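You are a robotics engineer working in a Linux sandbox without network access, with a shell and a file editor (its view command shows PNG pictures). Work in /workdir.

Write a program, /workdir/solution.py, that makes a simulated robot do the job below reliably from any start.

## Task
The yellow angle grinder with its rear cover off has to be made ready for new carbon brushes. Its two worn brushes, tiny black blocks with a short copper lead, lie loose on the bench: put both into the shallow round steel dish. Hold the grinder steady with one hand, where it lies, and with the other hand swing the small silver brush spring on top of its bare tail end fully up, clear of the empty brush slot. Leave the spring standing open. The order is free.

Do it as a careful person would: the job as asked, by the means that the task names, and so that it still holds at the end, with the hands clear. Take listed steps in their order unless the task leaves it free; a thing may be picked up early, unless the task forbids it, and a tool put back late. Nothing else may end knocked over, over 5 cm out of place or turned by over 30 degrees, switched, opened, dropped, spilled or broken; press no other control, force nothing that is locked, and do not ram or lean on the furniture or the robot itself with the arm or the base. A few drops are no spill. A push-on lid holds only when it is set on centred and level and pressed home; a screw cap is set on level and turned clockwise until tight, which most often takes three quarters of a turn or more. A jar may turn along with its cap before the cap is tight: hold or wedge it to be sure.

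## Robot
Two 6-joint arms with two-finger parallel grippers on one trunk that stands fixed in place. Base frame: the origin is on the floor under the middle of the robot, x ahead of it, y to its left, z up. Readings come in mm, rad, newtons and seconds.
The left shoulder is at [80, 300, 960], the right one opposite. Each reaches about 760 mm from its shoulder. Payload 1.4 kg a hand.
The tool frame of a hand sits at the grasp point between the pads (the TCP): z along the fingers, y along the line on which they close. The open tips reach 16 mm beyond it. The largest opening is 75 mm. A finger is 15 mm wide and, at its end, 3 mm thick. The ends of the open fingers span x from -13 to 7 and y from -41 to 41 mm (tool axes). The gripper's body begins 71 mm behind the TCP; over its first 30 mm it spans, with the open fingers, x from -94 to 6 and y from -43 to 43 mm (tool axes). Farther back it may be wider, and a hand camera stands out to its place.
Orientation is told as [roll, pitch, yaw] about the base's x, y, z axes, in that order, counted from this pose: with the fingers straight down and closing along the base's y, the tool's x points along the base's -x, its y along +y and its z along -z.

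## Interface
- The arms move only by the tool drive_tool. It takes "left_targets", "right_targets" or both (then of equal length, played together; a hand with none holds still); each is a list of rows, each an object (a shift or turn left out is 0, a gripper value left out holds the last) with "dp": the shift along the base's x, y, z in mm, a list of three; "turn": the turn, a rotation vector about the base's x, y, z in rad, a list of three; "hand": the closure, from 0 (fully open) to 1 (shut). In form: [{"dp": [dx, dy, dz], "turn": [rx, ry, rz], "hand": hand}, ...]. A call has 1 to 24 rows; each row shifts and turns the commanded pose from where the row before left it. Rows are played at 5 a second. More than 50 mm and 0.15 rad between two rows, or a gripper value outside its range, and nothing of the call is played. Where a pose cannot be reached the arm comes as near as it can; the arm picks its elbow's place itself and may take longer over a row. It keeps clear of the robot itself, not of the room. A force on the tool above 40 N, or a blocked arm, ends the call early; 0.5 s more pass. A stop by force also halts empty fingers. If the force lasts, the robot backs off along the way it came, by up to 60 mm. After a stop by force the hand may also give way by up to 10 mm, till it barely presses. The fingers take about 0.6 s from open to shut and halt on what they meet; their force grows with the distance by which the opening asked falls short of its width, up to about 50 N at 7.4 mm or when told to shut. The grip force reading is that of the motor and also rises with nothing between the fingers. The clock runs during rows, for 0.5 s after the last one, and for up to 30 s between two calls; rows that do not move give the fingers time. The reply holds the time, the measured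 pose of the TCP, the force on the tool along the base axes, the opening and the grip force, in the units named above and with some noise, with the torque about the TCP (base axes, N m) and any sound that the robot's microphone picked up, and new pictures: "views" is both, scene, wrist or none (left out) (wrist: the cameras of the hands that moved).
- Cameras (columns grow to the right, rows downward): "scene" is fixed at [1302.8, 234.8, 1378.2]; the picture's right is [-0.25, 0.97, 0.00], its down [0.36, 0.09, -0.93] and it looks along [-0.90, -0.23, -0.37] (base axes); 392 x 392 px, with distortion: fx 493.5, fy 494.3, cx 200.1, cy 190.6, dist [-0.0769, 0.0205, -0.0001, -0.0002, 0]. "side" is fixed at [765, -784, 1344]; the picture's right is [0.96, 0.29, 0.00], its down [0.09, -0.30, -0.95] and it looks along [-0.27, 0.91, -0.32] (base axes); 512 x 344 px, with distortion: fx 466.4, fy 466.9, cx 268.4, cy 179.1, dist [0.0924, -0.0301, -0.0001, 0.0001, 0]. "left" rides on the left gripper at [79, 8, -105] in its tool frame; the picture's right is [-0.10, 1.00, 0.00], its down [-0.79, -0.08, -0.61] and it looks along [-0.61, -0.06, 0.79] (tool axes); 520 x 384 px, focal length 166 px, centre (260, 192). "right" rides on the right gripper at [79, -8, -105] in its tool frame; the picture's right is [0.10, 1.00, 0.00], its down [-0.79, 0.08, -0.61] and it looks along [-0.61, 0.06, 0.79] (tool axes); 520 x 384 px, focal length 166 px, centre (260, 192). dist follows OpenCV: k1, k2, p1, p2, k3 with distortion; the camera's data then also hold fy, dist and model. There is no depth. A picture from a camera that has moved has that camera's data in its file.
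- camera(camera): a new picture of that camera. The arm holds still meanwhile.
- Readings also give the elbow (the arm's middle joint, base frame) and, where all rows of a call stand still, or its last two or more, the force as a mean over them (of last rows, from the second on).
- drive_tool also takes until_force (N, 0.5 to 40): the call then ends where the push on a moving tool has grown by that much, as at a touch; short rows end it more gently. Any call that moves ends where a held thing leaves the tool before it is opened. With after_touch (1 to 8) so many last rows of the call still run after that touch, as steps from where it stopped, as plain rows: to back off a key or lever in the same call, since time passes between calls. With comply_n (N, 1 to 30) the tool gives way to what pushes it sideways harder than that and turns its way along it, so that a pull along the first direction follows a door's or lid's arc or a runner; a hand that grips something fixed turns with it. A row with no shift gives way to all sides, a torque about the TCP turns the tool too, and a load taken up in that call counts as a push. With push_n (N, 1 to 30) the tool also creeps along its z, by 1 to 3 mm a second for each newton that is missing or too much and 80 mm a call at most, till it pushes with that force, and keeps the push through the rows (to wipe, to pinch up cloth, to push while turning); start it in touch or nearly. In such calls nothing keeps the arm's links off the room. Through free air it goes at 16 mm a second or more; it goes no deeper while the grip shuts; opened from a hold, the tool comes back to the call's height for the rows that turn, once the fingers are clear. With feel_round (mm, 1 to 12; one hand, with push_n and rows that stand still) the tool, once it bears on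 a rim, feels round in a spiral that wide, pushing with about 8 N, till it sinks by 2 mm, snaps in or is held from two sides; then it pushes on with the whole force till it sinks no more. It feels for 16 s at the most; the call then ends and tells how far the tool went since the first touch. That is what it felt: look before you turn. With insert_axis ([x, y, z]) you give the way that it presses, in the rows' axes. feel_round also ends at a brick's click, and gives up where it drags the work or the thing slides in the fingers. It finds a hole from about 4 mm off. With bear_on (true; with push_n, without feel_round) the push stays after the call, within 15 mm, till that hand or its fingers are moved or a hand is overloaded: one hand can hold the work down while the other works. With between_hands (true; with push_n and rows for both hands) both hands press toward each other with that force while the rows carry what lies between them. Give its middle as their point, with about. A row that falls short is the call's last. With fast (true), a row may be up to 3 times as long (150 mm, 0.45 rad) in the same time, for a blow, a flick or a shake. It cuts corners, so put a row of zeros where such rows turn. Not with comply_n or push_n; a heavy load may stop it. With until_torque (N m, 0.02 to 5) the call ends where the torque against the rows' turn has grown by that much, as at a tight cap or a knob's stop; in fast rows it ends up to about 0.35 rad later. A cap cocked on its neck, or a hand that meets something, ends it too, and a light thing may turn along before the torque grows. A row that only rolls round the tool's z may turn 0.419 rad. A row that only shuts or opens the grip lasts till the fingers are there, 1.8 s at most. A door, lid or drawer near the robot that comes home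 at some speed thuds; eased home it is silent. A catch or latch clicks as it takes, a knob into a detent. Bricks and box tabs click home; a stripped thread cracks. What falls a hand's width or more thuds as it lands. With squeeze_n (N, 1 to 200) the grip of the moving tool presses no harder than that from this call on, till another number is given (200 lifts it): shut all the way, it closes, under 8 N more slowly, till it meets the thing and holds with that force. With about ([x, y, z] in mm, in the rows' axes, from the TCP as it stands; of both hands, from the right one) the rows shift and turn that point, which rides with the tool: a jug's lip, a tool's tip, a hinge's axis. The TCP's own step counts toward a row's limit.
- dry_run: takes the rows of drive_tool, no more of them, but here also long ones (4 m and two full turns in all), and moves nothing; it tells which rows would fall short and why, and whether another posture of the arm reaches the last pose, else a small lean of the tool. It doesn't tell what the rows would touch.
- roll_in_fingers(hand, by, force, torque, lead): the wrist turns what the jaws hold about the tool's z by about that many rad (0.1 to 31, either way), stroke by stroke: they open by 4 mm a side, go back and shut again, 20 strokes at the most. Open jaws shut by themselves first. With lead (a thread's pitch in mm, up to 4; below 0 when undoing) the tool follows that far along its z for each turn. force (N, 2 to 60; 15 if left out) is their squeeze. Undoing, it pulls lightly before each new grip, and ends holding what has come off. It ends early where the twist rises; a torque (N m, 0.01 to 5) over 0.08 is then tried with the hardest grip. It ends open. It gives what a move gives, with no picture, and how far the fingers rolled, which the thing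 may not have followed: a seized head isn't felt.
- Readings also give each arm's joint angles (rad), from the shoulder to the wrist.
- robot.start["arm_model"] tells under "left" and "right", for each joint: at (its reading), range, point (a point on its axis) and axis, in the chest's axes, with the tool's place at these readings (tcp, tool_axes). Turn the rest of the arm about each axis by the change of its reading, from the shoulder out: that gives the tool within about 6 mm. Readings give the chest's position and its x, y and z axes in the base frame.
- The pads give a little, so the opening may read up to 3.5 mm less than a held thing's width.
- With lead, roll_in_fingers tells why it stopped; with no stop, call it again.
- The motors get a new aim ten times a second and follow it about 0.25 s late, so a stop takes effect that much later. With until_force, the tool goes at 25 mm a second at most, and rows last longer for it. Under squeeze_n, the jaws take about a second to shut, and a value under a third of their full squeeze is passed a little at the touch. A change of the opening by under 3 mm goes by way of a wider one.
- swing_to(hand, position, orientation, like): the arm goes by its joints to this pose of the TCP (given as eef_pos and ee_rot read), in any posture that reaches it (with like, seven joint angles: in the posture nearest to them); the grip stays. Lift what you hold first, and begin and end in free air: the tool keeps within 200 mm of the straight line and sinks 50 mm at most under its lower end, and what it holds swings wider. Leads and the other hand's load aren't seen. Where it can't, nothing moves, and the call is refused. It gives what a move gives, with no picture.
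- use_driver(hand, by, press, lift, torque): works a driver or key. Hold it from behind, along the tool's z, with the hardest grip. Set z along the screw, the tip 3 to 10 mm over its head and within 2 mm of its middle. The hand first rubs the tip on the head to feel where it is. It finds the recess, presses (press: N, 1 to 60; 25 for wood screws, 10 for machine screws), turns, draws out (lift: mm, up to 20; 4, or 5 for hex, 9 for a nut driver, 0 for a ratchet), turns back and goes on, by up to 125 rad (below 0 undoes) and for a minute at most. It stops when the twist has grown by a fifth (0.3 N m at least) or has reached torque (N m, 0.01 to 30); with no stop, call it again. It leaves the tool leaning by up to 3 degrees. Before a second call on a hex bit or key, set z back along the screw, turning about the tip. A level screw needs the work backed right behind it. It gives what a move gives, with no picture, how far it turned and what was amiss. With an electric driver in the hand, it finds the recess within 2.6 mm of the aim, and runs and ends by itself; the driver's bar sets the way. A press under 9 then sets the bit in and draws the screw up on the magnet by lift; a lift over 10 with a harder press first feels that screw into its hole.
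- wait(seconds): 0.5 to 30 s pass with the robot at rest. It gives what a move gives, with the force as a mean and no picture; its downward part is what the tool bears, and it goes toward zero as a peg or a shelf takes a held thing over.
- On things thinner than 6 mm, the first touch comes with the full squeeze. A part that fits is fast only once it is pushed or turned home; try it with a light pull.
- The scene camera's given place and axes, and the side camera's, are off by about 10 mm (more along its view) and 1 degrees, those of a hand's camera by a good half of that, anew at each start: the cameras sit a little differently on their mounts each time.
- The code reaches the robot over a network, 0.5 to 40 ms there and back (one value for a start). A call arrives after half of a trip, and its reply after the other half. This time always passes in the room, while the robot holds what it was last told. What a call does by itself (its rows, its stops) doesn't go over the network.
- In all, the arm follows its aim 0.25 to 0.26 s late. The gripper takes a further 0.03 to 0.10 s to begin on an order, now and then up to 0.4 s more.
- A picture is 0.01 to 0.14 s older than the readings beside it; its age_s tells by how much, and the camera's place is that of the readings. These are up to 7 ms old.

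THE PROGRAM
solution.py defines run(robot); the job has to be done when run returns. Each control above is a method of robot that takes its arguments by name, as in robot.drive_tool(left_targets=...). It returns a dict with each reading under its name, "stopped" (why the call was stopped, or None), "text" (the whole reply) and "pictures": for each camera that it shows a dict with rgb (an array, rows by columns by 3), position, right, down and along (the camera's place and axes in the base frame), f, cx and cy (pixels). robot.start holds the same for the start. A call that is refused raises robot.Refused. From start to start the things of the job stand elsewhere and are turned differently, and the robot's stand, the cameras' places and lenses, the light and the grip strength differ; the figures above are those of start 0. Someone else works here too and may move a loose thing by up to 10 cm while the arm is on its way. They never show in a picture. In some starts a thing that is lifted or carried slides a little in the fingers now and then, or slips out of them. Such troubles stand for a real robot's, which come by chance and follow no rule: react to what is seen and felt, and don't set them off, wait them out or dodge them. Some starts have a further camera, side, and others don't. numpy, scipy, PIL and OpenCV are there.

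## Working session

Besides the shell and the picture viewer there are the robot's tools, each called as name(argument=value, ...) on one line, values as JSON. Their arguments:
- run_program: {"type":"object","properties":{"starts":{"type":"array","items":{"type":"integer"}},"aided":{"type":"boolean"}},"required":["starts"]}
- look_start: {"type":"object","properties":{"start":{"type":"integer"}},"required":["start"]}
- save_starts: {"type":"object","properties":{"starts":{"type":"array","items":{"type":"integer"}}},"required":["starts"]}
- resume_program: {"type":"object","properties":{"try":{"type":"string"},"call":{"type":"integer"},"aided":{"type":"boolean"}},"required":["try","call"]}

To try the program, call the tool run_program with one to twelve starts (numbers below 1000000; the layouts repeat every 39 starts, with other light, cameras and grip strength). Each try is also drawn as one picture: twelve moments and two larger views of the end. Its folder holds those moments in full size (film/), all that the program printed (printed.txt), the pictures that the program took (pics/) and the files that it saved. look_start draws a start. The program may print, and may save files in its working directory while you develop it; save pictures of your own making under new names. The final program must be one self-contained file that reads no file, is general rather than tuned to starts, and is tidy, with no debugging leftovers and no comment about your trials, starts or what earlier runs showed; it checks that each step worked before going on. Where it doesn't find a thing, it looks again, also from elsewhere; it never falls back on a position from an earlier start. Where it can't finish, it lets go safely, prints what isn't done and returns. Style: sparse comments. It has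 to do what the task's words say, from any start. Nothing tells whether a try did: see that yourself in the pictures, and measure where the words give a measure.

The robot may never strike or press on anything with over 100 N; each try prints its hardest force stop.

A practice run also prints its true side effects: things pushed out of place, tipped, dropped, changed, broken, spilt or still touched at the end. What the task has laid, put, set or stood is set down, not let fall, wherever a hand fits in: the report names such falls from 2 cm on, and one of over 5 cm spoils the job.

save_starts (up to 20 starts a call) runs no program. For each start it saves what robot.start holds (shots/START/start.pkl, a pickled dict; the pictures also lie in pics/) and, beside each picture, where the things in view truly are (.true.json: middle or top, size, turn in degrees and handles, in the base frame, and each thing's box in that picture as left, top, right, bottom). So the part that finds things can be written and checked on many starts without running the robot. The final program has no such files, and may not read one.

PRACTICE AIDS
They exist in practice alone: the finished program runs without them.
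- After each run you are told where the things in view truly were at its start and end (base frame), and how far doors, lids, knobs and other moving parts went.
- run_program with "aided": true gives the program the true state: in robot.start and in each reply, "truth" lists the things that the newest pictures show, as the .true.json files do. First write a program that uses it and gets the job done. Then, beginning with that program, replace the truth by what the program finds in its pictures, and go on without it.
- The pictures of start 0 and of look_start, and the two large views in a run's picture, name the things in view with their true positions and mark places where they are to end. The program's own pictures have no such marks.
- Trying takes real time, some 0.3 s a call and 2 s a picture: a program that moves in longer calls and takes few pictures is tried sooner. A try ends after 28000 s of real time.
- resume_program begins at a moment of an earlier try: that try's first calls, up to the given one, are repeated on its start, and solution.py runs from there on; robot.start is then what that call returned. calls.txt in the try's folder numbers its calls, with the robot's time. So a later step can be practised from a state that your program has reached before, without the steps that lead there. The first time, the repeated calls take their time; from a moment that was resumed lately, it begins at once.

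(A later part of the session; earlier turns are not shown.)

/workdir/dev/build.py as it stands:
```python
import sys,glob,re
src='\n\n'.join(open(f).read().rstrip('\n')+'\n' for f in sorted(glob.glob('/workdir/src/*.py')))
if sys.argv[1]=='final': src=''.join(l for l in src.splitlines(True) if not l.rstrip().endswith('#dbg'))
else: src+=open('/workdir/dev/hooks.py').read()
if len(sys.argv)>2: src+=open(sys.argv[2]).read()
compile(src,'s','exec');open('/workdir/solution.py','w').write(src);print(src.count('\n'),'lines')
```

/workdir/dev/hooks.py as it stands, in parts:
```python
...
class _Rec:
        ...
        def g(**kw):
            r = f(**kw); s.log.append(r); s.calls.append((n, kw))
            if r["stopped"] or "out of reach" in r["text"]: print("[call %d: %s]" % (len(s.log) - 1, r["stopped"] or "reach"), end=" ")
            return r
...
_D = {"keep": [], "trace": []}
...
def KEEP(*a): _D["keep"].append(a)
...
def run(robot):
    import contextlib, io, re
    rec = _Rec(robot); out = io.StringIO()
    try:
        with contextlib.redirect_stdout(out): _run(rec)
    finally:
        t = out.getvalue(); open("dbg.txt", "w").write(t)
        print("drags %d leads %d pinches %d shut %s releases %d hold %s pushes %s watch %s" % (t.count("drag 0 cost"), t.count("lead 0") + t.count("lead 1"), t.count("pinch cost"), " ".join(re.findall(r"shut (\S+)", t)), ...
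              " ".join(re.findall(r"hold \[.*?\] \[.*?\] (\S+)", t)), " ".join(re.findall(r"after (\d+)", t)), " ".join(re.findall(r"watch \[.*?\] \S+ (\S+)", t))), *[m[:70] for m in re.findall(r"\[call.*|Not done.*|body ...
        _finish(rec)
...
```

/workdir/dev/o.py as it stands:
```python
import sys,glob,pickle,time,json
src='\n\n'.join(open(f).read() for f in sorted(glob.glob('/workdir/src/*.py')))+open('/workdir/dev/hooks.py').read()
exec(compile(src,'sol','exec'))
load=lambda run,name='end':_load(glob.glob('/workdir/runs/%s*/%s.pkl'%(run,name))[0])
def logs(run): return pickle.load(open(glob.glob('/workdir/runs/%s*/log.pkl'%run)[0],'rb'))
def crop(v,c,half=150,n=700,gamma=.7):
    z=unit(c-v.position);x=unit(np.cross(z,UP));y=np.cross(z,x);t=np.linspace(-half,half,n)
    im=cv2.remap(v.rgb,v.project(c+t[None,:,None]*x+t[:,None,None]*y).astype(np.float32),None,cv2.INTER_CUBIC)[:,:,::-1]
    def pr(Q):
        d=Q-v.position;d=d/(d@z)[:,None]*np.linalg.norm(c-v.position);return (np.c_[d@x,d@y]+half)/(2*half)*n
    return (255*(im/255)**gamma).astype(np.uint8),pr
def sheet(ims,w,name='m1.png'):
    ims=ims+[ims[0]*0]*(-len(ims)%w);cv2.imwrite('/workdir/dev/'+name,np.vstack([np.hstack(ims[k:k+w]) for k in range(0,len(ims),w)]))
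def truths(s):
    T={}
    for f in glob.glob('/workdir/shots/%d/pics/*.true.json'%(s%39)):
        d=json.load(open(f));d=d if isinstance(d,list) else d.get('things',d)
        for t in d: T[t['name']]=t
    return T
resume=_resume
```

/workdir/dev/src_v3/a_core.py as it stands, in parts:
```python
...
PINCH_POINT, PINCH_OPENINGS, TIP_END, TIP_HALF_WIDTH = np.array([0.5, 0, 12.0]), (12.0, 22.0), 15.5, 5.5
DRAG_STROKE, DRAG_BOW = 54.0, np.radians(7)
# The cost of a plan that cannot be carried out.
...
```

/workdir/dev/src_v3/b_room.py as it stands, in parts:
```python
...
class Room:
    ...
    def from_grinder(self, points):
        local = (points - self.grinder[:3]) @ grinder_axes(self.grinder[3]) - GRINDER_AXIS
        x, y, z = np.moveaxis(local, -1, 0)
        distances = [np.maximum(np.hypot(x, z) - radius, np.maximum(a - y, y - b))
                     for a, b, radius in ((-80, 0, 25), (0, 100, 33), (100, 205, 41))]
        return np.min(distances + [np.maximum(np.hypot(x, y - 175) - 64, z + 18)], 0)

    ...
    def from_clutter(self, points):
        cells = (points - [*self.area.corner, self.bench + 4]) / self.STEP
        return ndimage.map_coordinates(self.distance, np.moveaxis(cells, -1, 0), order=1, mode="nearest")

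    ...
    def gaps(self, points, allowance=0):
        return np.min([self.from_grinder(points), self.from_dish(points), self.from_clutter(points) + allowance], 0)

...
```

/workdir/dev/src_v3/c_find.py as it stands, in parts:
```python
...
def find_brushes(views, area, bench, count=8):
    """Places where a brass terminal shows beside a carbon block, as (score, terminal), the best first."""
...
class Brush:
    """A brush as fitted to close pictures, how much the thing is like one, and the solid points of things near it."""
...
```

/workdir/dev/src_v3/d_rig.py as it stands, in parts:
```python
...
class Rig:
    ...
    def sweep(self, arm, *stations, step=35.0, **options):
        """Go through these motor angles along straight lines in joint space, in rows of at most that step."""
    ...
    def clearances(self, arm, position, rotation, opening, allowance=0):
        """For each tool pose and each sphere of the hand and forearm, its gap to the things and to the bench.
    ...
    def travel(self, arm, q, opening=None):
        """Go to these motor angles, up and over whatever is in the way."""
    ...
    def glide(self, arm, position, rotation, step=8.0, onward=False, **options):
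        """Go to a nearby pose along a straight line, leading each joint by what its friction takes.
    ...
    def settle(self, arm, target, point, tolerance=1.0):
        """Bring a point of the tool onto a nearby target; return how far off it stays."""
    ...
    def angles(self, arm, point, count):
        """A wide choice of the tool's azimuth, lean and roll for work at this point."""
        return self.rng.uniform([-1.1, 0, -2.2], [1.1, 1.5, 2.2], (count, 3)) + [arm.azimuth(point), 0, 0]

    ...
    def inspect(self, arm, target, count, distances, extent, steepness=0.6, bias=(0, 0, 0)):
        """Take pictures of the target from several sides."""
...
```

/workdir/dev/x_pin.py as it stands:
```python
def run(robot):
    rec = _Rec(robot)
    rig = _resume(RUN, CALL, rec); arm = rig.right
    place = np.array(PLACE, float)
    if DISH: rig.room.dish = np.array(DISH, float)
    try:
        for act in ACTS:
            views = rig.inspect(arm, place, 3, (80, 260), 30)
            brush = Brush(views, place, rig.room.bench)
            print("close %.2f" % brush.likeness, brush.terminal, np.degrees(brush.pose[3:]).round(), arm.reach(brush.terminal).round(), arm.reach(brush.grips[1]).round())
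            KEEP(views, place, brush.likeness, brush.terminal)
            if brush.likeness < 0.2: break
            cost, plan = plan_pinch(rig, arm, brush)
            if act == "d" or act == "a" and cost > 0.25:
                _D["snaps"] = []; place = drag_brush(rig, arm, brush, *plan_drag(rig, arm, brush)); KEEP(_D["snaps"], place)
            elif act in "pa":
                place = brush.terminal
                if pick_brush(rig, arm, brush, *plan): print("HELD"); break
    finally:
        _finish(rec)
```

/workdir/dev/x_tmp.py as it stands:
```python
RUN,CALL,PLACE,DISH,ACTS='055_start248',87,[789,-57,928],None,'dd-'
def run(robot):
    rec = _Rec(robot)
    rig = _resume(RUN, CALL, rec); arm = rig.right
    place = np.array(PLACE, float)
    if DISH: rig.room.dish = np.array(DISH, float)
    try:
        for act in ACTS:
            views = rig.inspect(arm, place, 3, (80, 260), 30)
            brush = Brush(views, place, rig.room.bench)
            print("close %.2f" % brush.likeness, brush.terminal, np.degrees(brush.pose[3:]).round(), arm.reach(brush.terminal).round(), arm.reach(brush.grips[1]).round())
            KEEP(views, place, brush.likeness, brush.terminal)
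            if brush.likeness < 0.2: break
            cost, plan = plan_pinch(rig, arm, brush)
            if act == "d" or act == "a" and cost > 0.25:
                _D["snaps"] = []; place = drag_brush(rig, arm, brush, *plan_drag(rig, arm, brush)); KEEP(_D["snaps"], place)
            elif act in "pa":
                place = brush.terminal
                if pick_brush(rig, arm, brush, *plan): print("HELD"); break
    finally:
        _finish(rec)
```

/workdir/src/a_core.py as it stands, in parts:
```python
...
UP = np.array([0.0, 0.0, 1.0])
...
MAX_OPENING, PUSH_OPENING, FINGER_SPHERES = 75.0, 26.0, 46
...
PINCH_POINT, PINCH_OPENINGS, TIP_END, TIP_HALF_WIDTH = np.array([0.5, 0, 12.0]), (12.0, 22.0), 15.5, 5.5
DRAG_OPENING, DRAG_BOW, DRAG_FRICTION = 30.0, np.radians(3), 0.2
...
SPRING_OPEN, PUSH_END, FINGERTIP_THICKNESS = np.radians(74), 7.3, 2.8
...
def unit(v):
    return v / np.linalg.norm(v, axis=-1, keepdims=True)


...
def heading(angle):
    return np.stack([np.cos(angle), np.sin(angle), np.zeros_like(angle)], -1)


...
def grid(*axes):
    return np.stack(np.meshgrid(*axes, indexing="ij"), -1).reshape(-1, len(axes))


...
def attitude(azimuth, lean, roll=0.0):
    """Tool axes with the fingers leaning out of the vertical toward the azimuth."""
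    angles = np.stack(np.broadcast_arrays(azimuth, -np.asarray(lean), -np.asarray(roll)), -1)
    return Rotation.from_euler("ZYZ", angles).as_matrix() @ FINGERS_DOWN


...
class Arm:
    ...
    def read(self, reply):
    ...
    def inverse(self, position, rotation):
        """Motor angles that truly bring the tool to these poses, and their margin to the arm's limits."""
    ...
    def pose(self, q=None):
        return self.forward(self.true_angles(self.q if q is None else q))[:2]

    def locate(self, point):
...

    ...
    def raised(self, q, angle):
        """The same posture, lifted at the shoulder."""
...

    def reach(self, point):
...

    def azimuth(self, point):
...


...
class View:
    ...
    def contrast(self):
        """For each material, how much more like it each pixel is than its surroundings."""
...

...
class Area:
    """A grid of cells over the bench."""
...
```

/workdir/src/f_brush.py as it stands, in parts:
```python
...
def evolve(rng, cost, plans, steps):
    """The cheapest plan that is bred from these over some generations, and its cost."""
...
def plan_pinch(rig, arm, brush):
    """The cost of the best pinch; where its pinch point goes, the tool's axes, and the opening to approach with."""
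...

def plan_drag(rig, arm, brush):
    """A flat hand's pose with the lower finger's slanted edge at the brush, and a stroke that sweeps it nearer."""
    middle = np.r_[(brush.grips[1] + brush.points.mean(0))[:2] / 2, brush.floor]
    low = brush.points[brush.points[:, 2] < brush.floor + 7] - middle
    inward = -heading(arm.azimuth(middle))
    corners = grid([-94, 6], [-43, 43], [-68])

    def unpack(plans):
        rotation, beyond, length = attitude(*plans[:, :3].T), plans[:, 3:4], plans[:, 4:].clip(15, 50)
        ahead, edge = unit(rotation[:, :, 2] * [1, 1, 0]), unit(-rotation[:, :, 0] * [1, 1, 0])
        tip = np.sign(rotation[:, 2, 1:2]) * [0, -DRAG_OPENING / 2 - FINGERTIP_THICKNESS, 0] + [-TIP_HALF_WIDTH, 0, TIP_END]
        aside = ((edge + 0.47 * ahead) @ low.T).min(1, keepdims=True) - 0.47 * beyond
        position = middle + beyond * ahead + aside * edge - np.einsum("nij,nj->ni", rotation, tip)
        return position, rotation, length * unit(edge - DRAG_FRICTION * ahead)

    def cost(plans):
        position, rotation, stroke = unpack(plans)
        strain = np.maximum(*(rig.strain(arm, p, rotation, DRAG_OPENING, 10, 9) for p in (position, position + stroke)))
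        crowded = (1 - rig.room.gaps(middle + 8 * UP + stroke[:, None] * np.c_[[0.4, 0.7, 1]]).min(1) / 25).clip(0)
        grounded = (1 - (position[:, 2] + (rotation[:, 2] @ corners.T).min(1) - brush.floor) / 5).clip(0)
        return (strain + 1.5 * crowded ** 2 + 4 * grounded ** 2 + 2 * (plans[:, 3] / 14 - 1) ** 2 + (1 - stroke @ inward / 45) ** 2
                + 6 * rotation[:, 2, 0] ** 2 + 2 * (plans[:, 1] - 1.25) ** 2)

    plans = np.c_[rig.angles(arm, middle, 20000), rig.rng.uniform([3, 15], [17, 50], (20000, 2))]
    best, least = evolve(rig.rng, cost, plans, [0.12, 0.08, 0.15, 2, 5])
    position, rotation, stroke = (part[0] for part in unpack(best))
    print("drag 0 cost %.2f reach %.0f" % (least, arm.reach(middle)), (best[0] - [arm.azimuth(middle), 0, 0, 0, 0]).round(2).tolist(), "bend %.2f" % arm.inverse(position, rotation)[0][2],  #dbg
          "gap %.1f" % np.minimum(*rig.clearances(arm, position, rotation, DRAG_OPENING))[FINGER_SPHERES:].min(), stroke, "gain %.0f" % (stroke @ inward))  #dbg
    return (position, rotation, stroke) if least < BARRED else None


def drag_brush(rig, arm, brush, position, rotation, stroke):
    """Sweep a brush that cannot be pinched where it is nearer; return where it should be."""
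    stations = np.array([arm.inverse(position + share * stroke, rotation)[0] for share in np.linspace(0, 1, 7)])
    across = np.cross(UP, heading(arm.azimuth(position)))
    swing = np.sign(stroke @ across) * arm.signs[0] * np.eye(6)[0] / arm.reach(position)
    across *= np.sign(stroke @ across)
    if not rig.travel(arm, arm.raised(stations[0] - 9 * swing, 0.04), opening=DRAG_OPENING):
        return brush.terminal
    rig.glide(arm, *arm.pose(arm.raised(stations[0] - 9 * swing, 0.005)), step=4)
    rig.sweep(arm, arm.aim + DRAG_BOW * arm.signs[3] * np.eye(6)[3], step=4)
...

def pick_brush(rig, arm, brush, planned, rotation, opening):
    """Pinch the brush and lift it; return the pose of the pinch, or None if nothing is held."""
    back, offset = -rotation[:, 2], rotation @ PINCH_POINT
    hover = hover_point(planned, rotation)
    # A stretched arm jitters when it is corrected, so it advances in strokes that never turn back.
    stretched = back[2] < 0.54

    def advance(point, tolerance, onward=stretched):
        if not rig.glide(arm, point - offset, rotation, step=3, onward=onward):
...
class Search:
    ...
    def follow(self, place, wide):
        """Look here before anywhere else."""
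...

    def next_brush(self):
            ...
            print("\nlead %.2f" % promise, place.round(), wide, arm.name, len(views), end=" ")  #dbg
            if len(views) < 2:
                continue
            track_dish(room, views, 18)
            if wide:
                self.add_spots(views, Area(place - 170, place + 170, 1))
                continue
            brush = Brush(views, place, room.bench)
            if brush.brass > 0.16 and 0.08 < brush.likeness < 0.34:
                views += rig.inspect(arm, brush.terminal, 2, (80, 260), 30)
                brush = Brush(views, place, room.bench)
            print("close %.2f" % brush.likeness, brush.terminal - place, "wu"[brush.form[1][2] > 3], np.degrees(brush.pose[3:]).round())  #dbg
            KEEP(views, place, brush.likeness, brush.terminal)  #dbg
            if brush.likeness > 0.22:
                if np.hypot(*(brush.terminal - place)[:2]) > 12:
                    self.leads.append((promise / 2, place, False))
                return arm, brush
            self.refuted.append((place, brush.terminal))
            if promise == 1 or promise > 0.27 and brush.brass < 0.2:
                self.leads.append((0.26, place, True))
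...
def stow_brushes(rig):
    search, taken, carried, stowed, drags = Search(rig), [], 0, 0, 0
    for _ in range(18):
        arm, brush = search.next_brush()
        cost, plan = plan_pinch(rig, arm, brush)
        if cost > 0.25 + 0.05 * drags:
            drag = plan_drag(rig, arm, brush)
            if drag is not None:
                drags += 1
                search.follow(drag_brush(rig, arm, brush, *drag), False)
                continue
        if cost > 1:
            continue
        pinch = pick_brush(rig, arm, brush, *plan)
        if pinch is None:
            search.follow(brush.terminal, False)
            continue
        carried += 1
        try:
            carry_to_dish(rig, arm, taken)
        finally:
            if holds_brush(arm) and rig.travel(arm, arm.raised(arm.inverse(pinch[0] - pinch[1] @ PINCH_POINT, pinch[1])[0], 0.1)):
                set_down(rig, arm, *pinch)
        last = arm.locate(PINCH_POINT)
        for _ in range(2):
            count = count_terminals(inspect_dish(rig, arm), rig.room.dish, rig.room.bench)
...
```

View /workdir/dev/m1.png

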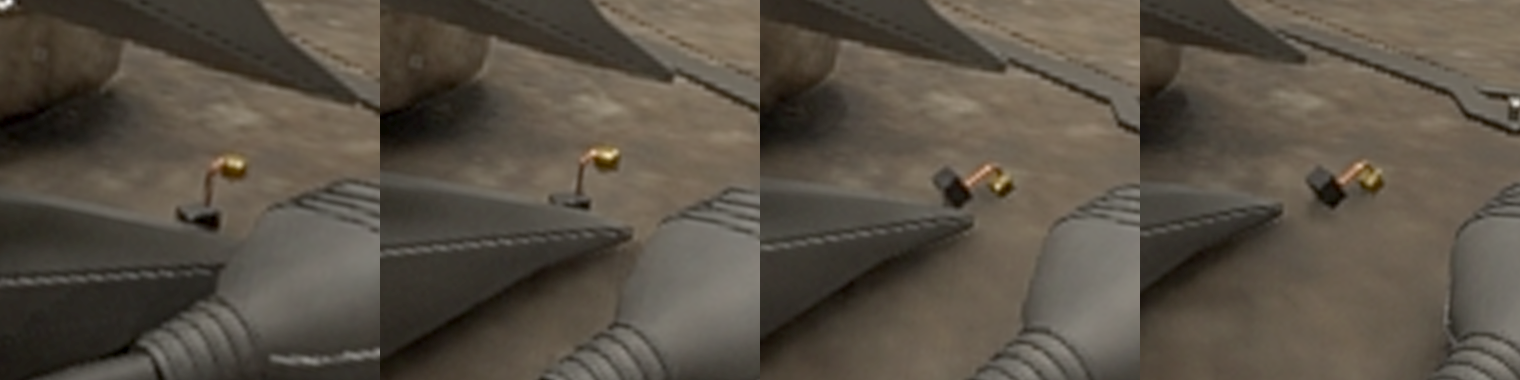

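```bash
cd /workdir; cp -r src dev/src_side; cp dev/src_v3/*.py src/; grep -h "drag .* cost\|pinch cost" runs/05[35]_*/dbg.txt runs/053*/printed.txt 2>/dev/null | cut -c1-140 | head -24; cd dev; cat > t109.py <<'E'
from o import *
for run,ks in (('045_start170',(1,2,3)),('051_start233',(2,3,6)),('034_start138',(2,3,4,5))):
    rig,keep,_=load(run)
    keep=[k for k in keep if len(k)==4 and k[2]>.22]
    for i in ks:
        k=keep[i];b=Brush(k[0],k[1],rig.room.bench);print(run,b.pose);plan_pinch(rig,rig.right,b)
        for w in (0,30): plan_drag(rig,rig.right,b,w)
E
python t109.py | cut -c1-150
```

```text
pinch cost 0.02 lean 0.72 tilt -0.62 open 13 bend 0.83 gap 16.3 [-2.5 -0.2 -2.4] others 2
pinch cost 0.53 lean 1.25 tilt -0.88 open 13 bend 0.47 gap 5.2 [ 2.8 -1.9 -0. ] others 1
drag 0 cost 107.98 reach 762 [0.27, 1.23, -1.21, 6.06] bend 0.46 gap 10.6
drag 60 cost 1.57 reach 762 [0.23, 1.32, -1.54, 9.41] bend 0.53 gap 16.9
pinch cost 1.09 lean 1.21 tilt -0.85 open 12 bend 0.48 gap 9.0 [ 8.2 -2.1 14. ] others 0
drag 0 cost 104.93 reach 765 [0.26, 1.23, -1.24, 3.98] bend 0.47 gap 6.6
drag 60 cost 1.64 reach 765 [0.23, 1.34, -1.52, 9.23] bend 0.52 gap 14.9
pinch cost 1.37 lean 1.28 tilt -0.88 open 12 bend 0.47 gap 1.9 [ 4.2  0.4 15.1] others 0
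drag 0 cost 108.30 reach 775 [0.2, 1.25, -1.15, -5.74] bend 0.46 gap 9.3
drag 60 cost 2.46 reach 775 [0.21, 1.36, -1.49, 2.64] bend 0.47 gap 12.7
pinch cost 0.18 lean 1.27 tilt -0.89 open 13 bend 0.48 gap 7.6 [ 2.6  0.  -0. ] others 13
pinch cost 1.81 lean 1.26 tilt -0.87 open 12 bend 0.49 gap 4.2 [10.2 -2.4 17.1] others 4
drag 0 cost 111.69 reach 775 [0.24, 1.26, -1.18, -4.34] bend 0.46 gap 4.3
drag 60 cost 2.43 reach 775 [0.21, 1.38, -1.46, 3.45] bend 0.48 gap 11.8
pinch cost 1.23 lean 1.29 tilt -0.88 open 13 bend 0.48 gap 2.1 [ 8.7 -0.9 14.8] others 1
drag 0 cost 109.71 reach 777 [0.2, 1.22, -1.41, -6.66] bend 0.47 gap 9.5
drag 60 cost 2.60 reach 777 [0.21, 1.37, -1.51, 1.64] bend 0.48 gap 11.9
pinch cost 1.86 lean 1.28 tilt -0.87 open 12 bend 0.49 gap 2.6 [ 8.2 -1.6 17.2] others 7
drag 0 cost 115.99 reach 777 [0.19, 1.22, -1.46, -4.83] bend 0.46 gap 3.8
drag 60 cost 2.62 reach 777 [0.21, 1.38, -1.46, 2.49] bend 0.48 gap 11.0
pinch cost 1.86 lean 1.29 tilt -0.87 open 16 bend 0.48 gap 2.9 [ 9.9  0.2 16.7] others 0
drag 0 cost 108.29 reach 778 [0.21, 1.25, -1.17, -7.47] bend 0.47 gap 6.2
drag 60 cost 2.69 reach 778 [0.22, 1.37, -1.48, 0.83] bend 0.48 gap 12.3
pinch cost 1.29 lean 1.29 tilt -0.88 open 14 bend 0.49 gap 2.5 [10.  -1.3 15.2] others 1
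[0.50 bulk 0.02 copper 0.21 block 1.00] 045_start170 [789.7 -56.8 928.1   0.2   0.    0. ]
pinch cost 0.56 lean 1.25 tilt -0.89 open 12 bend 0.48 gap 4.1 [ 2.5 -1.2 -0.2] others 6
drag 0 cost 1.62 reach 763 [0.25, 1.18, -1.56, 5.17] bend 0.48 gap 14.8
drag 30 cost 1.02 reach 763 [0.22, 1.3, -1.58, 8.52] bend 0.62 gap 15.3
[0.56 bulk 0.01 copper 0.16 block 1.00] 045_start170 [794.9 -53.  927.9   6.4   0.    0. ]
pinch cost 0.67 lean 1.28 tilt -0.91 open 15 bend 0.48 gap 1.6 [ 4.5 -0.6  1.9] others 0
drag 0 cost 2.33 reach 769 [0.26, 1.19, -1.55, 0.32] bend 0.49 gap 13.1
drag 30 cost 1.45 reach 769 [0.23, 1.31, -1.58, 5.44] bend 0.59 gap 13.9
[0.47 bulk 0.02 copper 0.10 block 0.93] 045_start170 [803.8 -52.7 918.8   5.3   0.   -1.6]
pinch cost 1.94 lean 1.26 tilt -0.88 open 12 bend 0.50 gap 1.8 [11.1 -1.5 14.4] others 0
drag 0 cost 6.26 reach 774 [0.23, 1.18, -1.57, -5.38] bend 0.49 gap 6.0
drag 30 cost 2.76 reach 774 [0.23, 1.24, -1.57, -3.13] bend 0.47 gap 13.0
[0.47 bulk 0.01 copper 0.18 block 1.00] 051_start233 [749.9 -49.1 913.1   1.9   0.    1.6]
pinch cost 1.14 lean 1.06 tilt -0.60 open 12 bend 0.57 gap 3.6 [-2.7  3.1 14.7] others 0
drag 0 cost 0.27 reach 726 [-0.31, 1.03, 1.6, 14.46] bend 0.66 gap 17.2
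drag 30 cost 0.30 reach 726 [-0.33, 1.1, 1.67, 16.03] bend 0.72 gap 15.9
[0.44 bulk 0.08 copper 0.24 block 0.99] 051_start233 [762.6 -59.9 913.1   0.8   0.    1.6]
pinch cost 1.44 lean 0.90 tilt 0.74 open 12 bend 0.48 gap 12.8 [-10.3   5.4  14.7] others 29
drag 0 cost 0.49 reach 733 [-0.29, 1.03, 1.59, 11.83] bend 0.60 gap 18.1
drag 30 cost 0.37 reach 733 [-0.32, 1.12, 1.65, 15.37] bend 0.68 gap 16.0
[0.31 bulk 0.00 copper 0.19 block 0.98] 051_start233 [776.5 -63.7 912.3   0.7   0.    1.6]
pinch cost 1.73 lean 0.99 tilt 0.82 open 12 bend 0.48 gap 7.3 [-6.1 -0.  11.8] others 0
drag 0 cost 1.24 reach 745 [-0.28, 1.04, 1.59, 5.55] bend 0.48 gap 16.1
drag 30 cost 0.70 reach 745 [-0.31, 1.15, 1.63, 10.44] bend 0.61 gap 16.2
[0.42 bulk 0.01 copper 0.15 block 0.88] 034_start138 [ 785.6 -103.6  926.     4.3    0.3    0. ]
pinch cost 0.16 lean 1.13 tilt -0.89 open 13 bend 0.59 gap 7.9 [ 2.4  0.7 -0.1] others 5
drag 0 cost 1.63 reach 757 [-0.22, 1.12, 1.6, 3.78] bend 0.47 gap 12.5
drag 30 cost 1.05 reach 757 [-0.18, 1.23, 1.62, 7.46] bend 0.60 gap 13.8
[0.49 bulk 0.00 copper 0.11 block 0.99] 034_start138 [ 784.9 -103.3  926.7    4.2    0.     0. ]
pinch cost 0.14 lean 1.13 tilt -0.89 open 13 bend 0.57 gap 8.7 [ 2.5  0.2 -0.1] others 0
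drag 0 cost 1.48 reach 756 [-0.23, 1.12, 1.61, 4.27] bend 0.48 gap 13.5
drag 30 cost 0.96 reach 756 [-0.18, 1.24, 1.63, 8.16] bend 0.62 gap 13.5
[0.21 bulk 0.06 copper 0.12 block 0.88] 034_start138 [ 779.5 -115.5  925.4    3.9    0.3    0. ]
pinch cost 0.09 lean 1.07 tilt -0.88 open 12 bend 0.63 gap 10.9 [ 1.1  0.4 -0.6] others 3
drag 0 cost 1.21 reach 750 [-0.25, 1.1, 1.61, 6.92] bend 0.49 gap 13.1
drag 30 cost 0.71 reach 750 [0.37, 1.24, -1.6, 12.22] bend 0.64 gap 14.0
[0.24 bulk 0.00 copper 0.05 block 0.12] 034_start138 [ 778.1 -127.7  929.6    4.6    0.     1.6]
pinch cost 0.88 lean 1.10 tilt -0.73 open 12 bend 0.48 gap 8.6 [5.1 2.1 2.4] others 0
drag 0 cost 1.20 reach 749 [-0.24, 1.1, 1.57, 6.55] bend 0.52 gap 14.2
drag 30 cost 0.65 reach 749 [0.33, 1.24, -1.57, 12.86] bend 0.64 gap 20.3
```

```bash
cd /workdir; python - <<'E'
s=open('src/f_brush.py').read()
a=s.index('def plan_drag');b=s.index('def pick_brush')
new='''def plan_drag(rig, arm, brush):
    """The cost of the best drag; the tool's pose over the brush, the lower fingertip in the tool, and the stroke."""
    middle = np.r_[(brush.grips[1] + brush.points.mean(0))[:2] / 2, brush.floor]
    height = brush.points[:, 2].max() - brush.floor + 3
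    corners = grid([-94, 6], [-43, 43], [-68])

    def unpack(plans):
        rotation, beyond = attitude(*plans[:, :3].T), plans[:, 3:]
        outward = unit(rotation[:, :, 2] * [1, 1, 0])
        tip = np.sign(rotation[:, 2, 1:2]) * [0, -DRAG_OPENING / 2 - FINGERTIP_THICKNESS, 0] + TIP_END * UP
        position = middle + beyond * outward + height * UP - np.einsum("nij,nj->ni", rotation, tip)
        return position, rotation, tip, -DRAG_STROKE * outward

    def cost(plans):
        position, rotation, _, stroke = unpack(plans)
        strain = np.maximum(*(rig.strain(arm, p, rotation, DRAG_OPENING, 18, 16) for p in (position, position + stroke)))
        way = middle + 8 * UP + stroke[:, None] * np.c_[[0.4, 0.6, 0.8, 1]]
        crowded = (1 - rig.room.gaps(way).min(1) / 25).clip(0)
        grounded = (1 - (position[:, 2] + (rotation[:, 2] @ corners.T).min(1) - brush.floor) / 14).clip(0)
        return (strain + 1.5 * crowded ** 2 + 4 * grounded ** 2 + (plans[:, 3] / 17 - 1) ** 2
                + rotation[:, 2, 0] ** 2 + 2 * (plans[:, 1] - 0.75) ** 2)

    plans = np.c_[rig.angles(arm, middle, 8000), rig.rng.uniform(3, 17, 8000)]
    best, least = evolve(rig.rng, cost, plans, [0.12, 0.08, 0.15, 2])
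    position, rotation, tip, stroke = (part[0] for part in unpack(best))  #dbg
    print("drag cost %.2f reach %.0f" % (least, arm.reach(middle)), (best[0] - [arm.azimuth(middle), 0, 0, 0]).round(2).tolist(), "bend %.2f" % arm.inverse(position, rotation)[0][2],  #dbg
          "gap %.1f" % np.minimum(*rig.clearances(arm, position, rotation, DRAG_OPENING))[FINGER_SPHERES:].min())  #dbg
    return least, [part[0] for part in unpack(best)]


def drag_brush(rig, arm, position, rotation, tip, stroke):
    """Lay a finger over the far side of a brush and draw it nearer."""
    if rig.travel(arm, arm.raised(arm.inverse(position, rotation)[0], 0.04), opening=DRAG_OPENING):
        rig.glide(arm, position + 5 * UP, rotation, step=3)
        rig.settle(arm, position + rotation @ tip + 3 * UP, tip, 2.5)
        print("over", arm.pose()[0] - position, end=" ")  #dbg
        # Pressed on by the wrist alone, the fingertip does not slide outward.
        bow = DRAG_BOW * arm.signs[3] * np.eye(6)[3]
        rig.sweep(arm, *(arm.inverse(position + k * stroke, rotation)[0] + bow for k in np.linspace(0, 1, 7)), step=4)
        print("dragged", arm.locate(tip) - position - rotation @ tip, arm.force, np.degrees(arm.aim - arm.q))  #dbg
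        rig.sweep(arm, arm.raised(arm.q, 0.06), step=10)


'''
s=s[:a]+new+s[b:]
s=s.replace('''        if cost > 0.25 + 0.05 * drags:
            place = drag_brush(rig, arm, brush)
            if place is not None:
                drags += 1
                search.follow(place, False)
                continue
''','''        if cost > 0.25 + 0.05 * drags and drags < 6:
            drag_cost, drag = plan_drag(rig, arm, brush)
            if drag_cost < (0.85 if cost < 1 else 1.6):
                drag_brush(rig, arm, *drag)
                drags += 1
                search.follow(brush.terminal + 0.45 * drag[-1], False)
                continue
''')
open('src/f_brush.py','w').write(s)
s=open('src/a_core.py').read()
s=s.replace('DRAG_STROKE, DRAG_BOW = 54.0, np.radians(7)','DRAG_OPENING, DRAG_STROKE, DRAG_BOW = 30.0, 54.0, np.radians(7)')
open('src/a_core.py','w').write(s)
s=open('dev/hooks.py').read()
s=s.replace('t.count("drag 0 cost")','t.count("dragged")')
open('dev/hooks.py','w').write(s)
s=open('dev/x_pin.py').read()
s=s.replace('_D["snaps"] = []; place = drag_brush(rig, arm, brush, *plan_drag(rig, arm, brush)); KEEP(_D["snaps"], place)','drag = plan_drag(rig, arm, brush)[1]; drag_brush(rig, arm, *drag); place = brush.terminal + 0.45 * drag[-1]')
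open('dev/x_pin.py','w').write(s)
E
(echo "RUN,CALL,PLACE,DISH,ACTS='051_start233',113,[750,-48,913],[682,43,954],'aaa-'"; cat dev/x_pin.py) > dev/x_tmp.py; python dev/build.py dev dev/x_tmp.py
```

```text
1727 lines
```

resume_program(try="051_start233", call=113)

```text
start 233: the program ran to its end; ended at 280 s after 29 calls; force stops 0; side effects: none; picture: runs/063_start233/film.png
truly, at the start (base frame, mm): worn carbon brush middle [736.0, -42.0, 927.0], turned 112.0 degrees; steel parts dish middle [675.0, 55.0, 941.0], turned 180.0 degrees; used carbon brush middle [650.0, -126.0, 927.0], turned -90.0 degrees; angle grinder middle [531.0, 132.0, 959.0], turned 0.0 degrees; guard clamp lever middle [509.0, 271.0, 955.0], turned to -0.0 degrees (shut 0.0, open 70.0); solder spool middle [509.0, 392.0, 938.0], turned -90.0 degrees; rear cover middle [530.0, -291.0, 950.0], turned 1.0 degrees; worn grinding disc middle [530.0, 248.0, 938.0], turned -90.0 degrees; disc guard middle [540.0, 219.0, 940.0], turned to -0.0 degrees (shut -40.0, open 40.0); cover screw middle [519.0, -458.0, 923.0], turned -140.0 degrees; spindle lock button middle [520.0, 207.0, 1002.0], slid to -0.0 (shut 0.0, open 4.0); cross-head screwdriver middle [519.0, -113.0, 928.0], turned -66.0 degrees; tape lock slider middle [599.0, 384.0, 937.0], slid to 0.0 (shut 0.0, open 6.0); grinder switch middle [565.0, 121.0, 963.0], slid to -0.0 (shut 0.0, open 12.0); grinder cord middle [629.0, -381.0, 929.0]; tape measure middle [635.0, 381.0, 937.0], turned -87.0 degrees
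truly, at the end (base frame, mm): worn carbon brush middle [694.0, -49.0, 923.0], turned 112.0 degrees; steel parts dish middle [675.0, 56.0, 941.0], turned -178.0 degrees; used carbon brush middle [687.0, 54.0, 941.0], turned 35.0 degrees; angle grinder middle [531.0, 132.0, 959.0], turned 0.0 degrees; upper brush spring middle [533.0, 59.0, 973.0], turned to 0.0 degrees (shut 0.0, open 80.0); pin spanner middle [819.0, 7.0, 924.0], turned -84.0 degrees; brush box flap middle [750.0, 175.0, 936.0], turned to -0.0 degrees (shut 0.0, open 130.0); carbon brush box middle [750.0, 175.0, 928.0], turned -76.0 degrees; grinder switch middle [565.0, 121.0, 963.0], slid to -0.0 (shut 0.0, open 12.0); spindle lock button middle [520.0, 207.0, 1002.0], slid to -0.0 (shut 0.0, open 4.0); guard clamp lever middle [509.0, 271.0, 955.0], turned to -0.0 degrees (shut 0.0, open 70.0); worn grinding disc middle [530.0, 248.0, 938.0], turned -90.0 degrees; solder spool middle [509.0, 392.0, 938.0], turned -90.0 degrees; disc guard middle [540.0, 219.0, 940.0], turned to -0.0 degrees (shut -40.0, open 40.0); grinder plug middle [740.0, -159.0, 933.0], turned -70.0 degrees; blue lead middle [690.0, 266.0, 921.0], turned -76.0 degrees
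truly, parts that move: guard clamp lever turns from 0 (shut) to 70 (open) degrees: -0 at the start, -0 to -0 on the way, -0 at the end; disc guard turns from -40 (shut) to 40 (open) degrees: -0 at the start, -0 to -0 on the way, -0 at the end; spindle lock button slides from 0 (shut) to 4 (open) mm: -0 at the start, -0 to -0 on the way, -0 at the end; tape lock slider slides from 0 (shut) to 6 (open) mm: 0 at the start, 0 to 0 on the way, 0 at the end; grinder switch slides from 0 (shut) to 12 (open) mm: -0 at the start, -0 to -0 on the way, -0 at the end; upper brush spring turns from 0 (shut) to 80 (open) degrees: 0 at the start, 0 to 0 on the way, 0 at the end; brush box flap turns from 0 (shut) to 130 (open) degrees: -0 at the start, -0 to -0 on the way, -0 at the end; combination pliers handle turns from 0 (shut) to 32 (open) degrees: 0 at the start, 0 to 0 on the way, 0 at the end
[0.50 bulk 0.00 copper 0.24 block 0.99] close 0.50 [747.6 -47.1 916.8] [117.   0.  90.] 733.0 723.0
pinch cost 1.05 lean 1.03 tilt 0.64 open 12 bend 0.51 gap 4.4 [10.5  8.2 10.6] others 0
drag cost 0.30 reach 725 [-0.31, 1.09, 1.68, 15.7] bend 0.72 gap 20.1
over [0.  0.3 5.1] dragged [-57.5 -10.7  -4.9] [9.7 2.6 0.9] [ 0.4  0.3  1.   2.6 -0.6 -0.3]
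[0.15 bulk 0.02 copper 0.33 block 1.00] close 0.15 [696.2 -57.1 915.9] [114.   0.  90.] 681.0 671.0
```

```bash
cd /workdir/dev; cat > t114.py <<'E'
from o import *
rig,keep,_=load(sys.argv[1]);V,place,l,c=keep[int(sys.argv[2])]
ims=[crop(v,c,40,380)[0] for v in V]
for v in V:
    w=copy.copy(v) if 0 else object.__new__(View);w.__dict__.update(v.__dict__);w.rgb=np.dstack([(v.contrast['brass'].clip(0,1)*255).astype(np.uint8)]*3);ims.append(crop(w,c,40,380,1)[0])
sheet(ims,len(V))
print(find_brushes(V,Area(place-30,place+30,.5),rig.room.bench,3),place)
E
python t114.py 063 -1
```

```text
[(np.float32(0.14892833), array([697.3, -57.8, 915.1])), (np.float32(0.12898186), array([711.8, -29.8, 928.6])), (np.float32(0.09127454), array([714.3, -39.8, 928.6]))] [723.3 -47.8 916.8]
```

View /workdir/dev/m1.png

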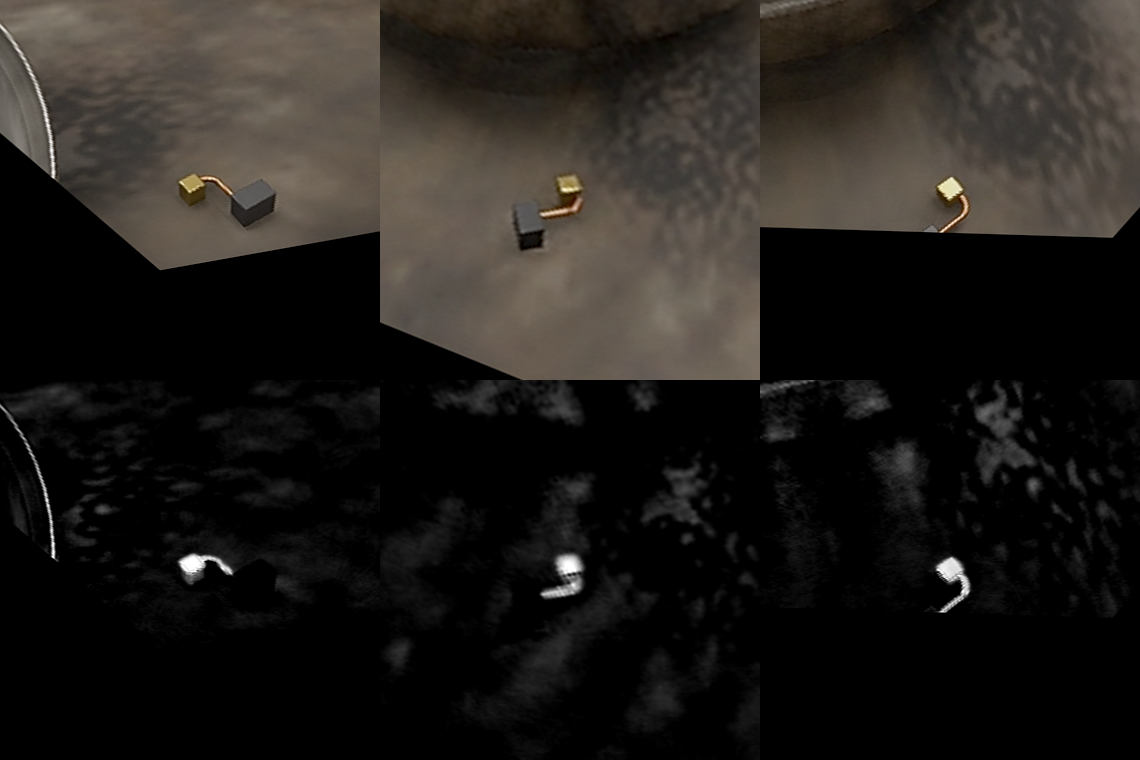

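```bash
cd /workdir; python - <<'E'
s=open('src/f_brush.py').read()
s=s.replace('''                search.follow(brush.terminal + 0.45 * drag[-1], False)
''','''                search.follow(brush.terminal, False)
                search.follow(brush.terminal + 0.85 * drag[-1], False)
''')
s=s.replace('''            if brush.brass > 0.16 and 0.08 < brush.likeness < 0.34:
                views += rig.inspect(arm, brush.terminal, 2, (80, 260), 30)
                brush = Brush(views, place, room.bench)
''','''            aside = np.hypot(*(brush.terminal - place)[:2]) > 18
            if brush.likeness > 0.08 and (aside or brush.brass > 0.16 and brush.likeness < 0.34):
                views += rig.inspect(arm, brush.terminal, 2, (80, 260), 30)
                brush = Brush(views, brush.terminal if aside else place, room.bench)
''')
open('src/f_brush.py','w').write(s)
E
ls runs/055_start255; ls runs | tr '\n' ' '; head -c 600 runs/055_start255/calls.txt; cat runs/055_start255/dbg.txt | cut -c1-220
```

```text
calls.txt
dbg.txt
end.pkl
film
film.png
held.pkl
log.pkl
map_room.pkl
pics
printed.txt
solution.py
stow_brushes.pkl
003_start1 004_start3 005_start3 006_start3 007_start3 008_start1 008_start3 008_start6 009_start3 010_start1 011_start1 012_start1 013_start1 013_start10 013_start13 013_start14 013_start19 013_start34 013_start38 013_start6 014_start1 014_start10 014_start13 014_start6 015_start1 016_start1 017_start1 018_start1 019_start1 020_start1 020_start10 020_start13 021_start13 022_start1 023_start1 024_start12 024_start14 024_start38 024_start6 025_start38 026_start14 027_start12 028_start40 028_start41 029_start42 029_start43 029_start46 029_start48 029_start49 029_start52 030_start52 031_start52 032_start52 033_start51 033_start60 033_start77 033_start91 034_start132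 034_start138 034_start143 034_start146 034_start151 035_start143 036_start143 037_start138 038_start138 039_start143 040_start143 041_start143 042_start143 043_start156 043_start161 043_start162 043_start164 043_start167 043_start177 044_start172 044_start173 044_start174 044_start175 044_start176 044_start178 044_start179 044_start180 044_start181 045_start170 045_start183 045_start184 045_start186 045_start187 045_start188 045_start189 045_start191 045_start192 045_start193 046_start176 047_start188 048_start188 049_start170 050_start170 051_start225 051_start226 051_start228 051_start233 052_start233 053_start233 054_start170 055_start248 055_start255 055_start267 055_start272 056_start248 057_start248 058_start233 059_start248 060_start248 061_start248 062_start248 063_start233 1 1.2 s drive_tool
2 2.2 s drive_tool
3 3.5 s drive_tool
4 4.7 s drive_tool
5 5.6 s drive_tool
6 7.0 s drive_tool
7 9.7 s drive_tool
8 9.8 s camera
9 13.9 s drive_tool
10 13.9 s camera
11 15.7 s drive_tool
12 15.7 s camera
13 18.7 s drive_tool
14 18.8 s camera
15 22.2 s drive_tool
16 22.3 s camera
17 26.0 s drive_tool
18 26.1 s camera
19 30.4 s drive_tool
20 30.5 s camera
21 33.1 s drive_tool
22 33.1 s camera
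23 36.8 s drive_tool
24 36.8 s camera
25 40.0 s drive_tool
26 40.0 s camera
27 44.2 s drive_tool
28 44.3 s camera
29 46.0 s drive_tool
30 46.0 s camera
31 48.7 s drive_tool
32 48.7 s camemap 920.1614758116319 [714.    2.  961.2] 0.665523639438327 [591.8  45.7 974.5  -0. ] 0.4568574197042681
<map_room call 42>

lead 0.48 [ 692. -159.  931.] False right 3 dish [0. 0. 0.] 0.35 [0.54 bulk 0.02 copper 0.24 block 1.00] close 0.54 [ 0.9  1.1 -0.7] u [267.   0.   0.]
pinch cost 0.03 lean 0.66 tilt -0.59 open 15 bend 0.85 gap 23.4 [-3.3 -0.  -1.3] others 11
sight [-0.9  0.4 -0. ] 1.33 [-0.5 -0.7 -0.6] 1.76 [-0.2 -0.6  0.4] [-1.1  0.1  0. ] shut 6.6 lifted 6.6
release cost 0.76 lean 1.02 tilt -0.81 bend 0.63 gap 10.4 [-2.3 -1.6 39.5]
dish [ 4.  2. -4.] 0.78 down [-0.7 -0.9 -0.7] 6.6
dish [0. 2. 0.] 0.77 0.44 [ 11.   0. -26.] 0.03 [  4.   1. -26.] 
lead 0.29 [ 782. -105.  933.] False right 3 dish [ 4.  4. -4.] 0.39 [0.45 bulk 0.00 copper 0.14 block 0.99] close 0.45 [ 1.9  5.  -2.7] w [246.   0.   0.]
pinch cost 0.12 lean 1.15 tilt -0.90 open 14 bend 0.62 gap 9.5 [ 2.  -0.1 -0.3] others 0
sight [-1.4  0.3 -0.5] 0.95 [-1.   0.2 -0.2] 1.06 [-0.2 -1.   0. ] [ 0.9 -0.  -1.5] shut 3.5 lifted 3.5
release cost 1.06 lean 1.03 tilt -0.47 bend 0.62 gap 8.0 [-11.8 -26.1  38.5]
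dish [ 6.  8. -4.] 0.52 dish [-2. -6.  2.] 0.58 release cost 1.60 lean 1.07 tilt -0.76 bend 0.48 gap 6.8 [-11.   30.8  38. ]
dish [ 0.  6. -2.] 0.53 [call 140: stopped in row 3 (right hand): the held thing left the tool; the commanded pose is now the measured one] down [ 1.7 -0.3 -1.7] 0.2
down [ 1.3 -0.6 -0.8] 12.6
dish [-4.  4.  2.] 0.72 0.44 [ 11.  -2. -26.] 0.43 [  0.  15. -26.] <stow_brushes call 160>
watch [-3.9  3.4 -0.9  0. ] 0.91 7 0.25
body [ 1.9  0.6  0.1 -0. ] 0.52
above 0.27 [ 2.6 -2.9  0.   0. ] hold [-0.1  0.7 -3.6] [-5.1  0.9 -0.2] 58.4 16.6
<held call 197>
push 0.20 0.60 1.0 54.0 sight [ 0.5 -1.5  0.   0. ] 0.86 level 2.4 end 2.3,-7.4,4.1 after 59
watch [ 1.  -0.5 -1.9  0. ] 0.95 49 0.43
push 0.20 0.60 1.0 54.0 sight [-0.1  0.1  0.   0. ] 0.89 level 1.8 end 8.9,-8.1,2.1 after 11
watch [ 2.4  0.3 -0.   0. ] 0.90 79 0.63
watch [0.  0.1 0.5 0. ] 0.97 78 0.65
<open_spring call 322>
<withdraw call 324>
```

```bash
cd /workdir/dev; cat > t115.py <<'E'
from o import *
import re,os
for d in sorted(glob.glob('/workdir/runs/0[3-5]*')):
    f=d+'/dbg.txt' if os.path.exists(d+'/dbg.txt') else d+'/printed.txt'
    t=open(f).read();m=re.search(r'map \S+ \[(.*?)\] \S+ \[(.*?)\]',t)
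    if not m: continue
    s=int(d.split('start')[1]);T=truths(s)
    dish=np.array(m[1].split(),float);g=np.array(m[2].split(),float)
    out=[]
    if 'steel parts dish' in T: out.append('dish %2.0f'%np.hypot(*(dish-T['steel parts dish']['centre'])[:2]))
    G=np.array(T['angle grinder']['centre'])
    out.append('gr %s'%((g[:2]-G[:2]).round()))
    B=[G+[119,-258,0]]+([np.array(T['worn carbon brush']['centre'])] if 'worn carbon brush' in T else [])
    for l,c in re.findall(r'lead \S+ \[(.*?)\].*?close (\S+)',t):
        if float(c)>.22: p=np.array(l.split(),float);out.append('%.0f'%min(np.hypot(*(p-b)[:2]) for b in B))
    print(os.path.basename(d),len(B),*out)
E
python t115.py
```

```text
030_start52 2 dish  2 gr [ 11. -61.] 5 4 7 25 26 33 36 35 36 36
033_start51 2 dish 30 gr [-17. -49.] 19 30
033_start60 2 dish 28 gr [ 10. -85.] 33 377 378
033_start77 2 dish 17 gr [ 12. -77.] 22 14 14
033_start91 2 dish  2 gr [  4. -63.] 4 6
034_start132 2 dish 13 gr [  7. -55.] 9 19
034_start138 2 dish 28 gr [  9. -86.] 34 34 36 32 33 38 38 37 34 33
034_start143 2 dish  6 gr [  6. -59.] 1 9 9
034_start146 2 dish 14 gr [ -4. -57.] 9 19 15 14 14 14 15 14
034_start151 2 dish 27 gr [ 23. -81.] 29 31
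043_start156 2 dish 25 gr [ 13. -84.] 29 25
043_start161 2 dish  9 gr [  8. -58.] 5 11
043_start162 2 dish 10 gr [  1. -69.] 16 15
043_start164 2 dish 17 gr [  3. -48.] 12 19
043_start167 2 dish  7 gr [ 10. -60.] 5 11
043_start177 2 dish 28 gr [  9. -85.] 33 36 34
044_start172 2 dish  4 gr [  8. -60.] 1 3
044_start173 2 dish 13 gr [  6. -70.] 16 7
044_start174 2 dish  4 gr [  5. -64.] 6 5
044_start175 2 dish  7 gr [  3. -67.] 10 9
044_start176 2 dish 10 gr [ -2. -64.] 9 10 8
044_start178 2 dish  8 gr [  1. -66.] 12 5
044_start179 2 dish  6 gr [  7. -67.] 10 9
044_start180 2 dish 16 gr [ -3. -74.] 20 15
044_start181 2 dish 13 gr [  8. -62.] 8 10
045_start170 2 dish  8 gr [ 10. -68.] 14 8 8 9 17 21 23 25 25
045_start183 2 dish 11 gr [  3. -56.] 4 8
045_start184 2 dish  8 gr [ 10. -69.] 7 14
045_start188 2 dish 17 gr [  3. -75.] 24 21 18
045_start191 2 dish 10 gr [ -2. -66.] 11 14 13
045_start192 2 dish 29 gr [ 14. -85.] 32 12
045_start193 2 dish  4 gr [ 12. -64.] 8 4
051_start225 2 dish 15 gr [ 20. -55.] 16 23
051_start226 2 dish 15 gr [  2. -53.] 8 13
051_start228 2 dish  8 gr [  8. -73.] 14 12
051_start233 2 dish 16 gr [ 13. -77.] 19 10 12 15 32 34 39 45 49 53 53 56 60 66
055_start248 2 dish  8 gr [  9. -70.] 14 9 10 17 29 1 19 1 20 21 23 21 23 21 1 20 23 22
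055_start255 2 dish 28 gr [ 11. -86.] 34 37
055_start267 2 dish 10 gr [ 10. -72.] 14 14
055_start272 2 dish 16 gr [ 13. -74.] 19 13
```

```bash
cd /workdir; cat > dev/x_move.py <<'E'
_rs = np.random.default_rng()
def _away(d): return d * heading(np.array(_rs.uniform(0, 6.28)))
_Search, _carry, _open = Search, carry_to_dish, open_spring
class Search(_Search):
    def __init__(s, rig):
        _Search.__init__(s, rig)
        s.leads.sort(key=lambda l: l[0]); k = -1 - _rs.integers(2); p, place, w = s.leads[k]
        for _ in range(50):
            d = _away(90)
            if rig.room.gaps((place + d)[None])[0] > 15 and rig.right.reach(place + d) < 740: break
        s.leads[k] = (p, place + d, w); print("INJECT brush", d)
def _clear(room, pts): return room.from_clutter(pts).min() > 3
def carry_to_dish(rig, arm, taken):
    if "dish" not in _D:
        _D["dish"] = 1; room = rig.room
        for _ in range(200):
            d = _away(_rs.uniform(60, 95))
            ring = np.r_[room.dish[:2], room.bench + 22] + d + 74 * heading(np.arange(0, 6.3, .3))
            if _clear(room, ring) and room.from_grinder(ring).min() > 0 and arm.reach(room.dish + d) < 750: break
        room.dish = room.dish + d; print("INJECT dish", d, _)
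    return _carry(rig, arm, taken)
def open_spring(rig):
    d = np.r_[_away(_rs.uniform(50, 95)), _rs.uniform(-.2, .2)]
    rig.room.grinder = rig.room.grinder + d; print("INJECT grinder", d)
    _open(rig)
E
python dev/build.py dev dev/x_move.py
```

```text
1733 lines
```

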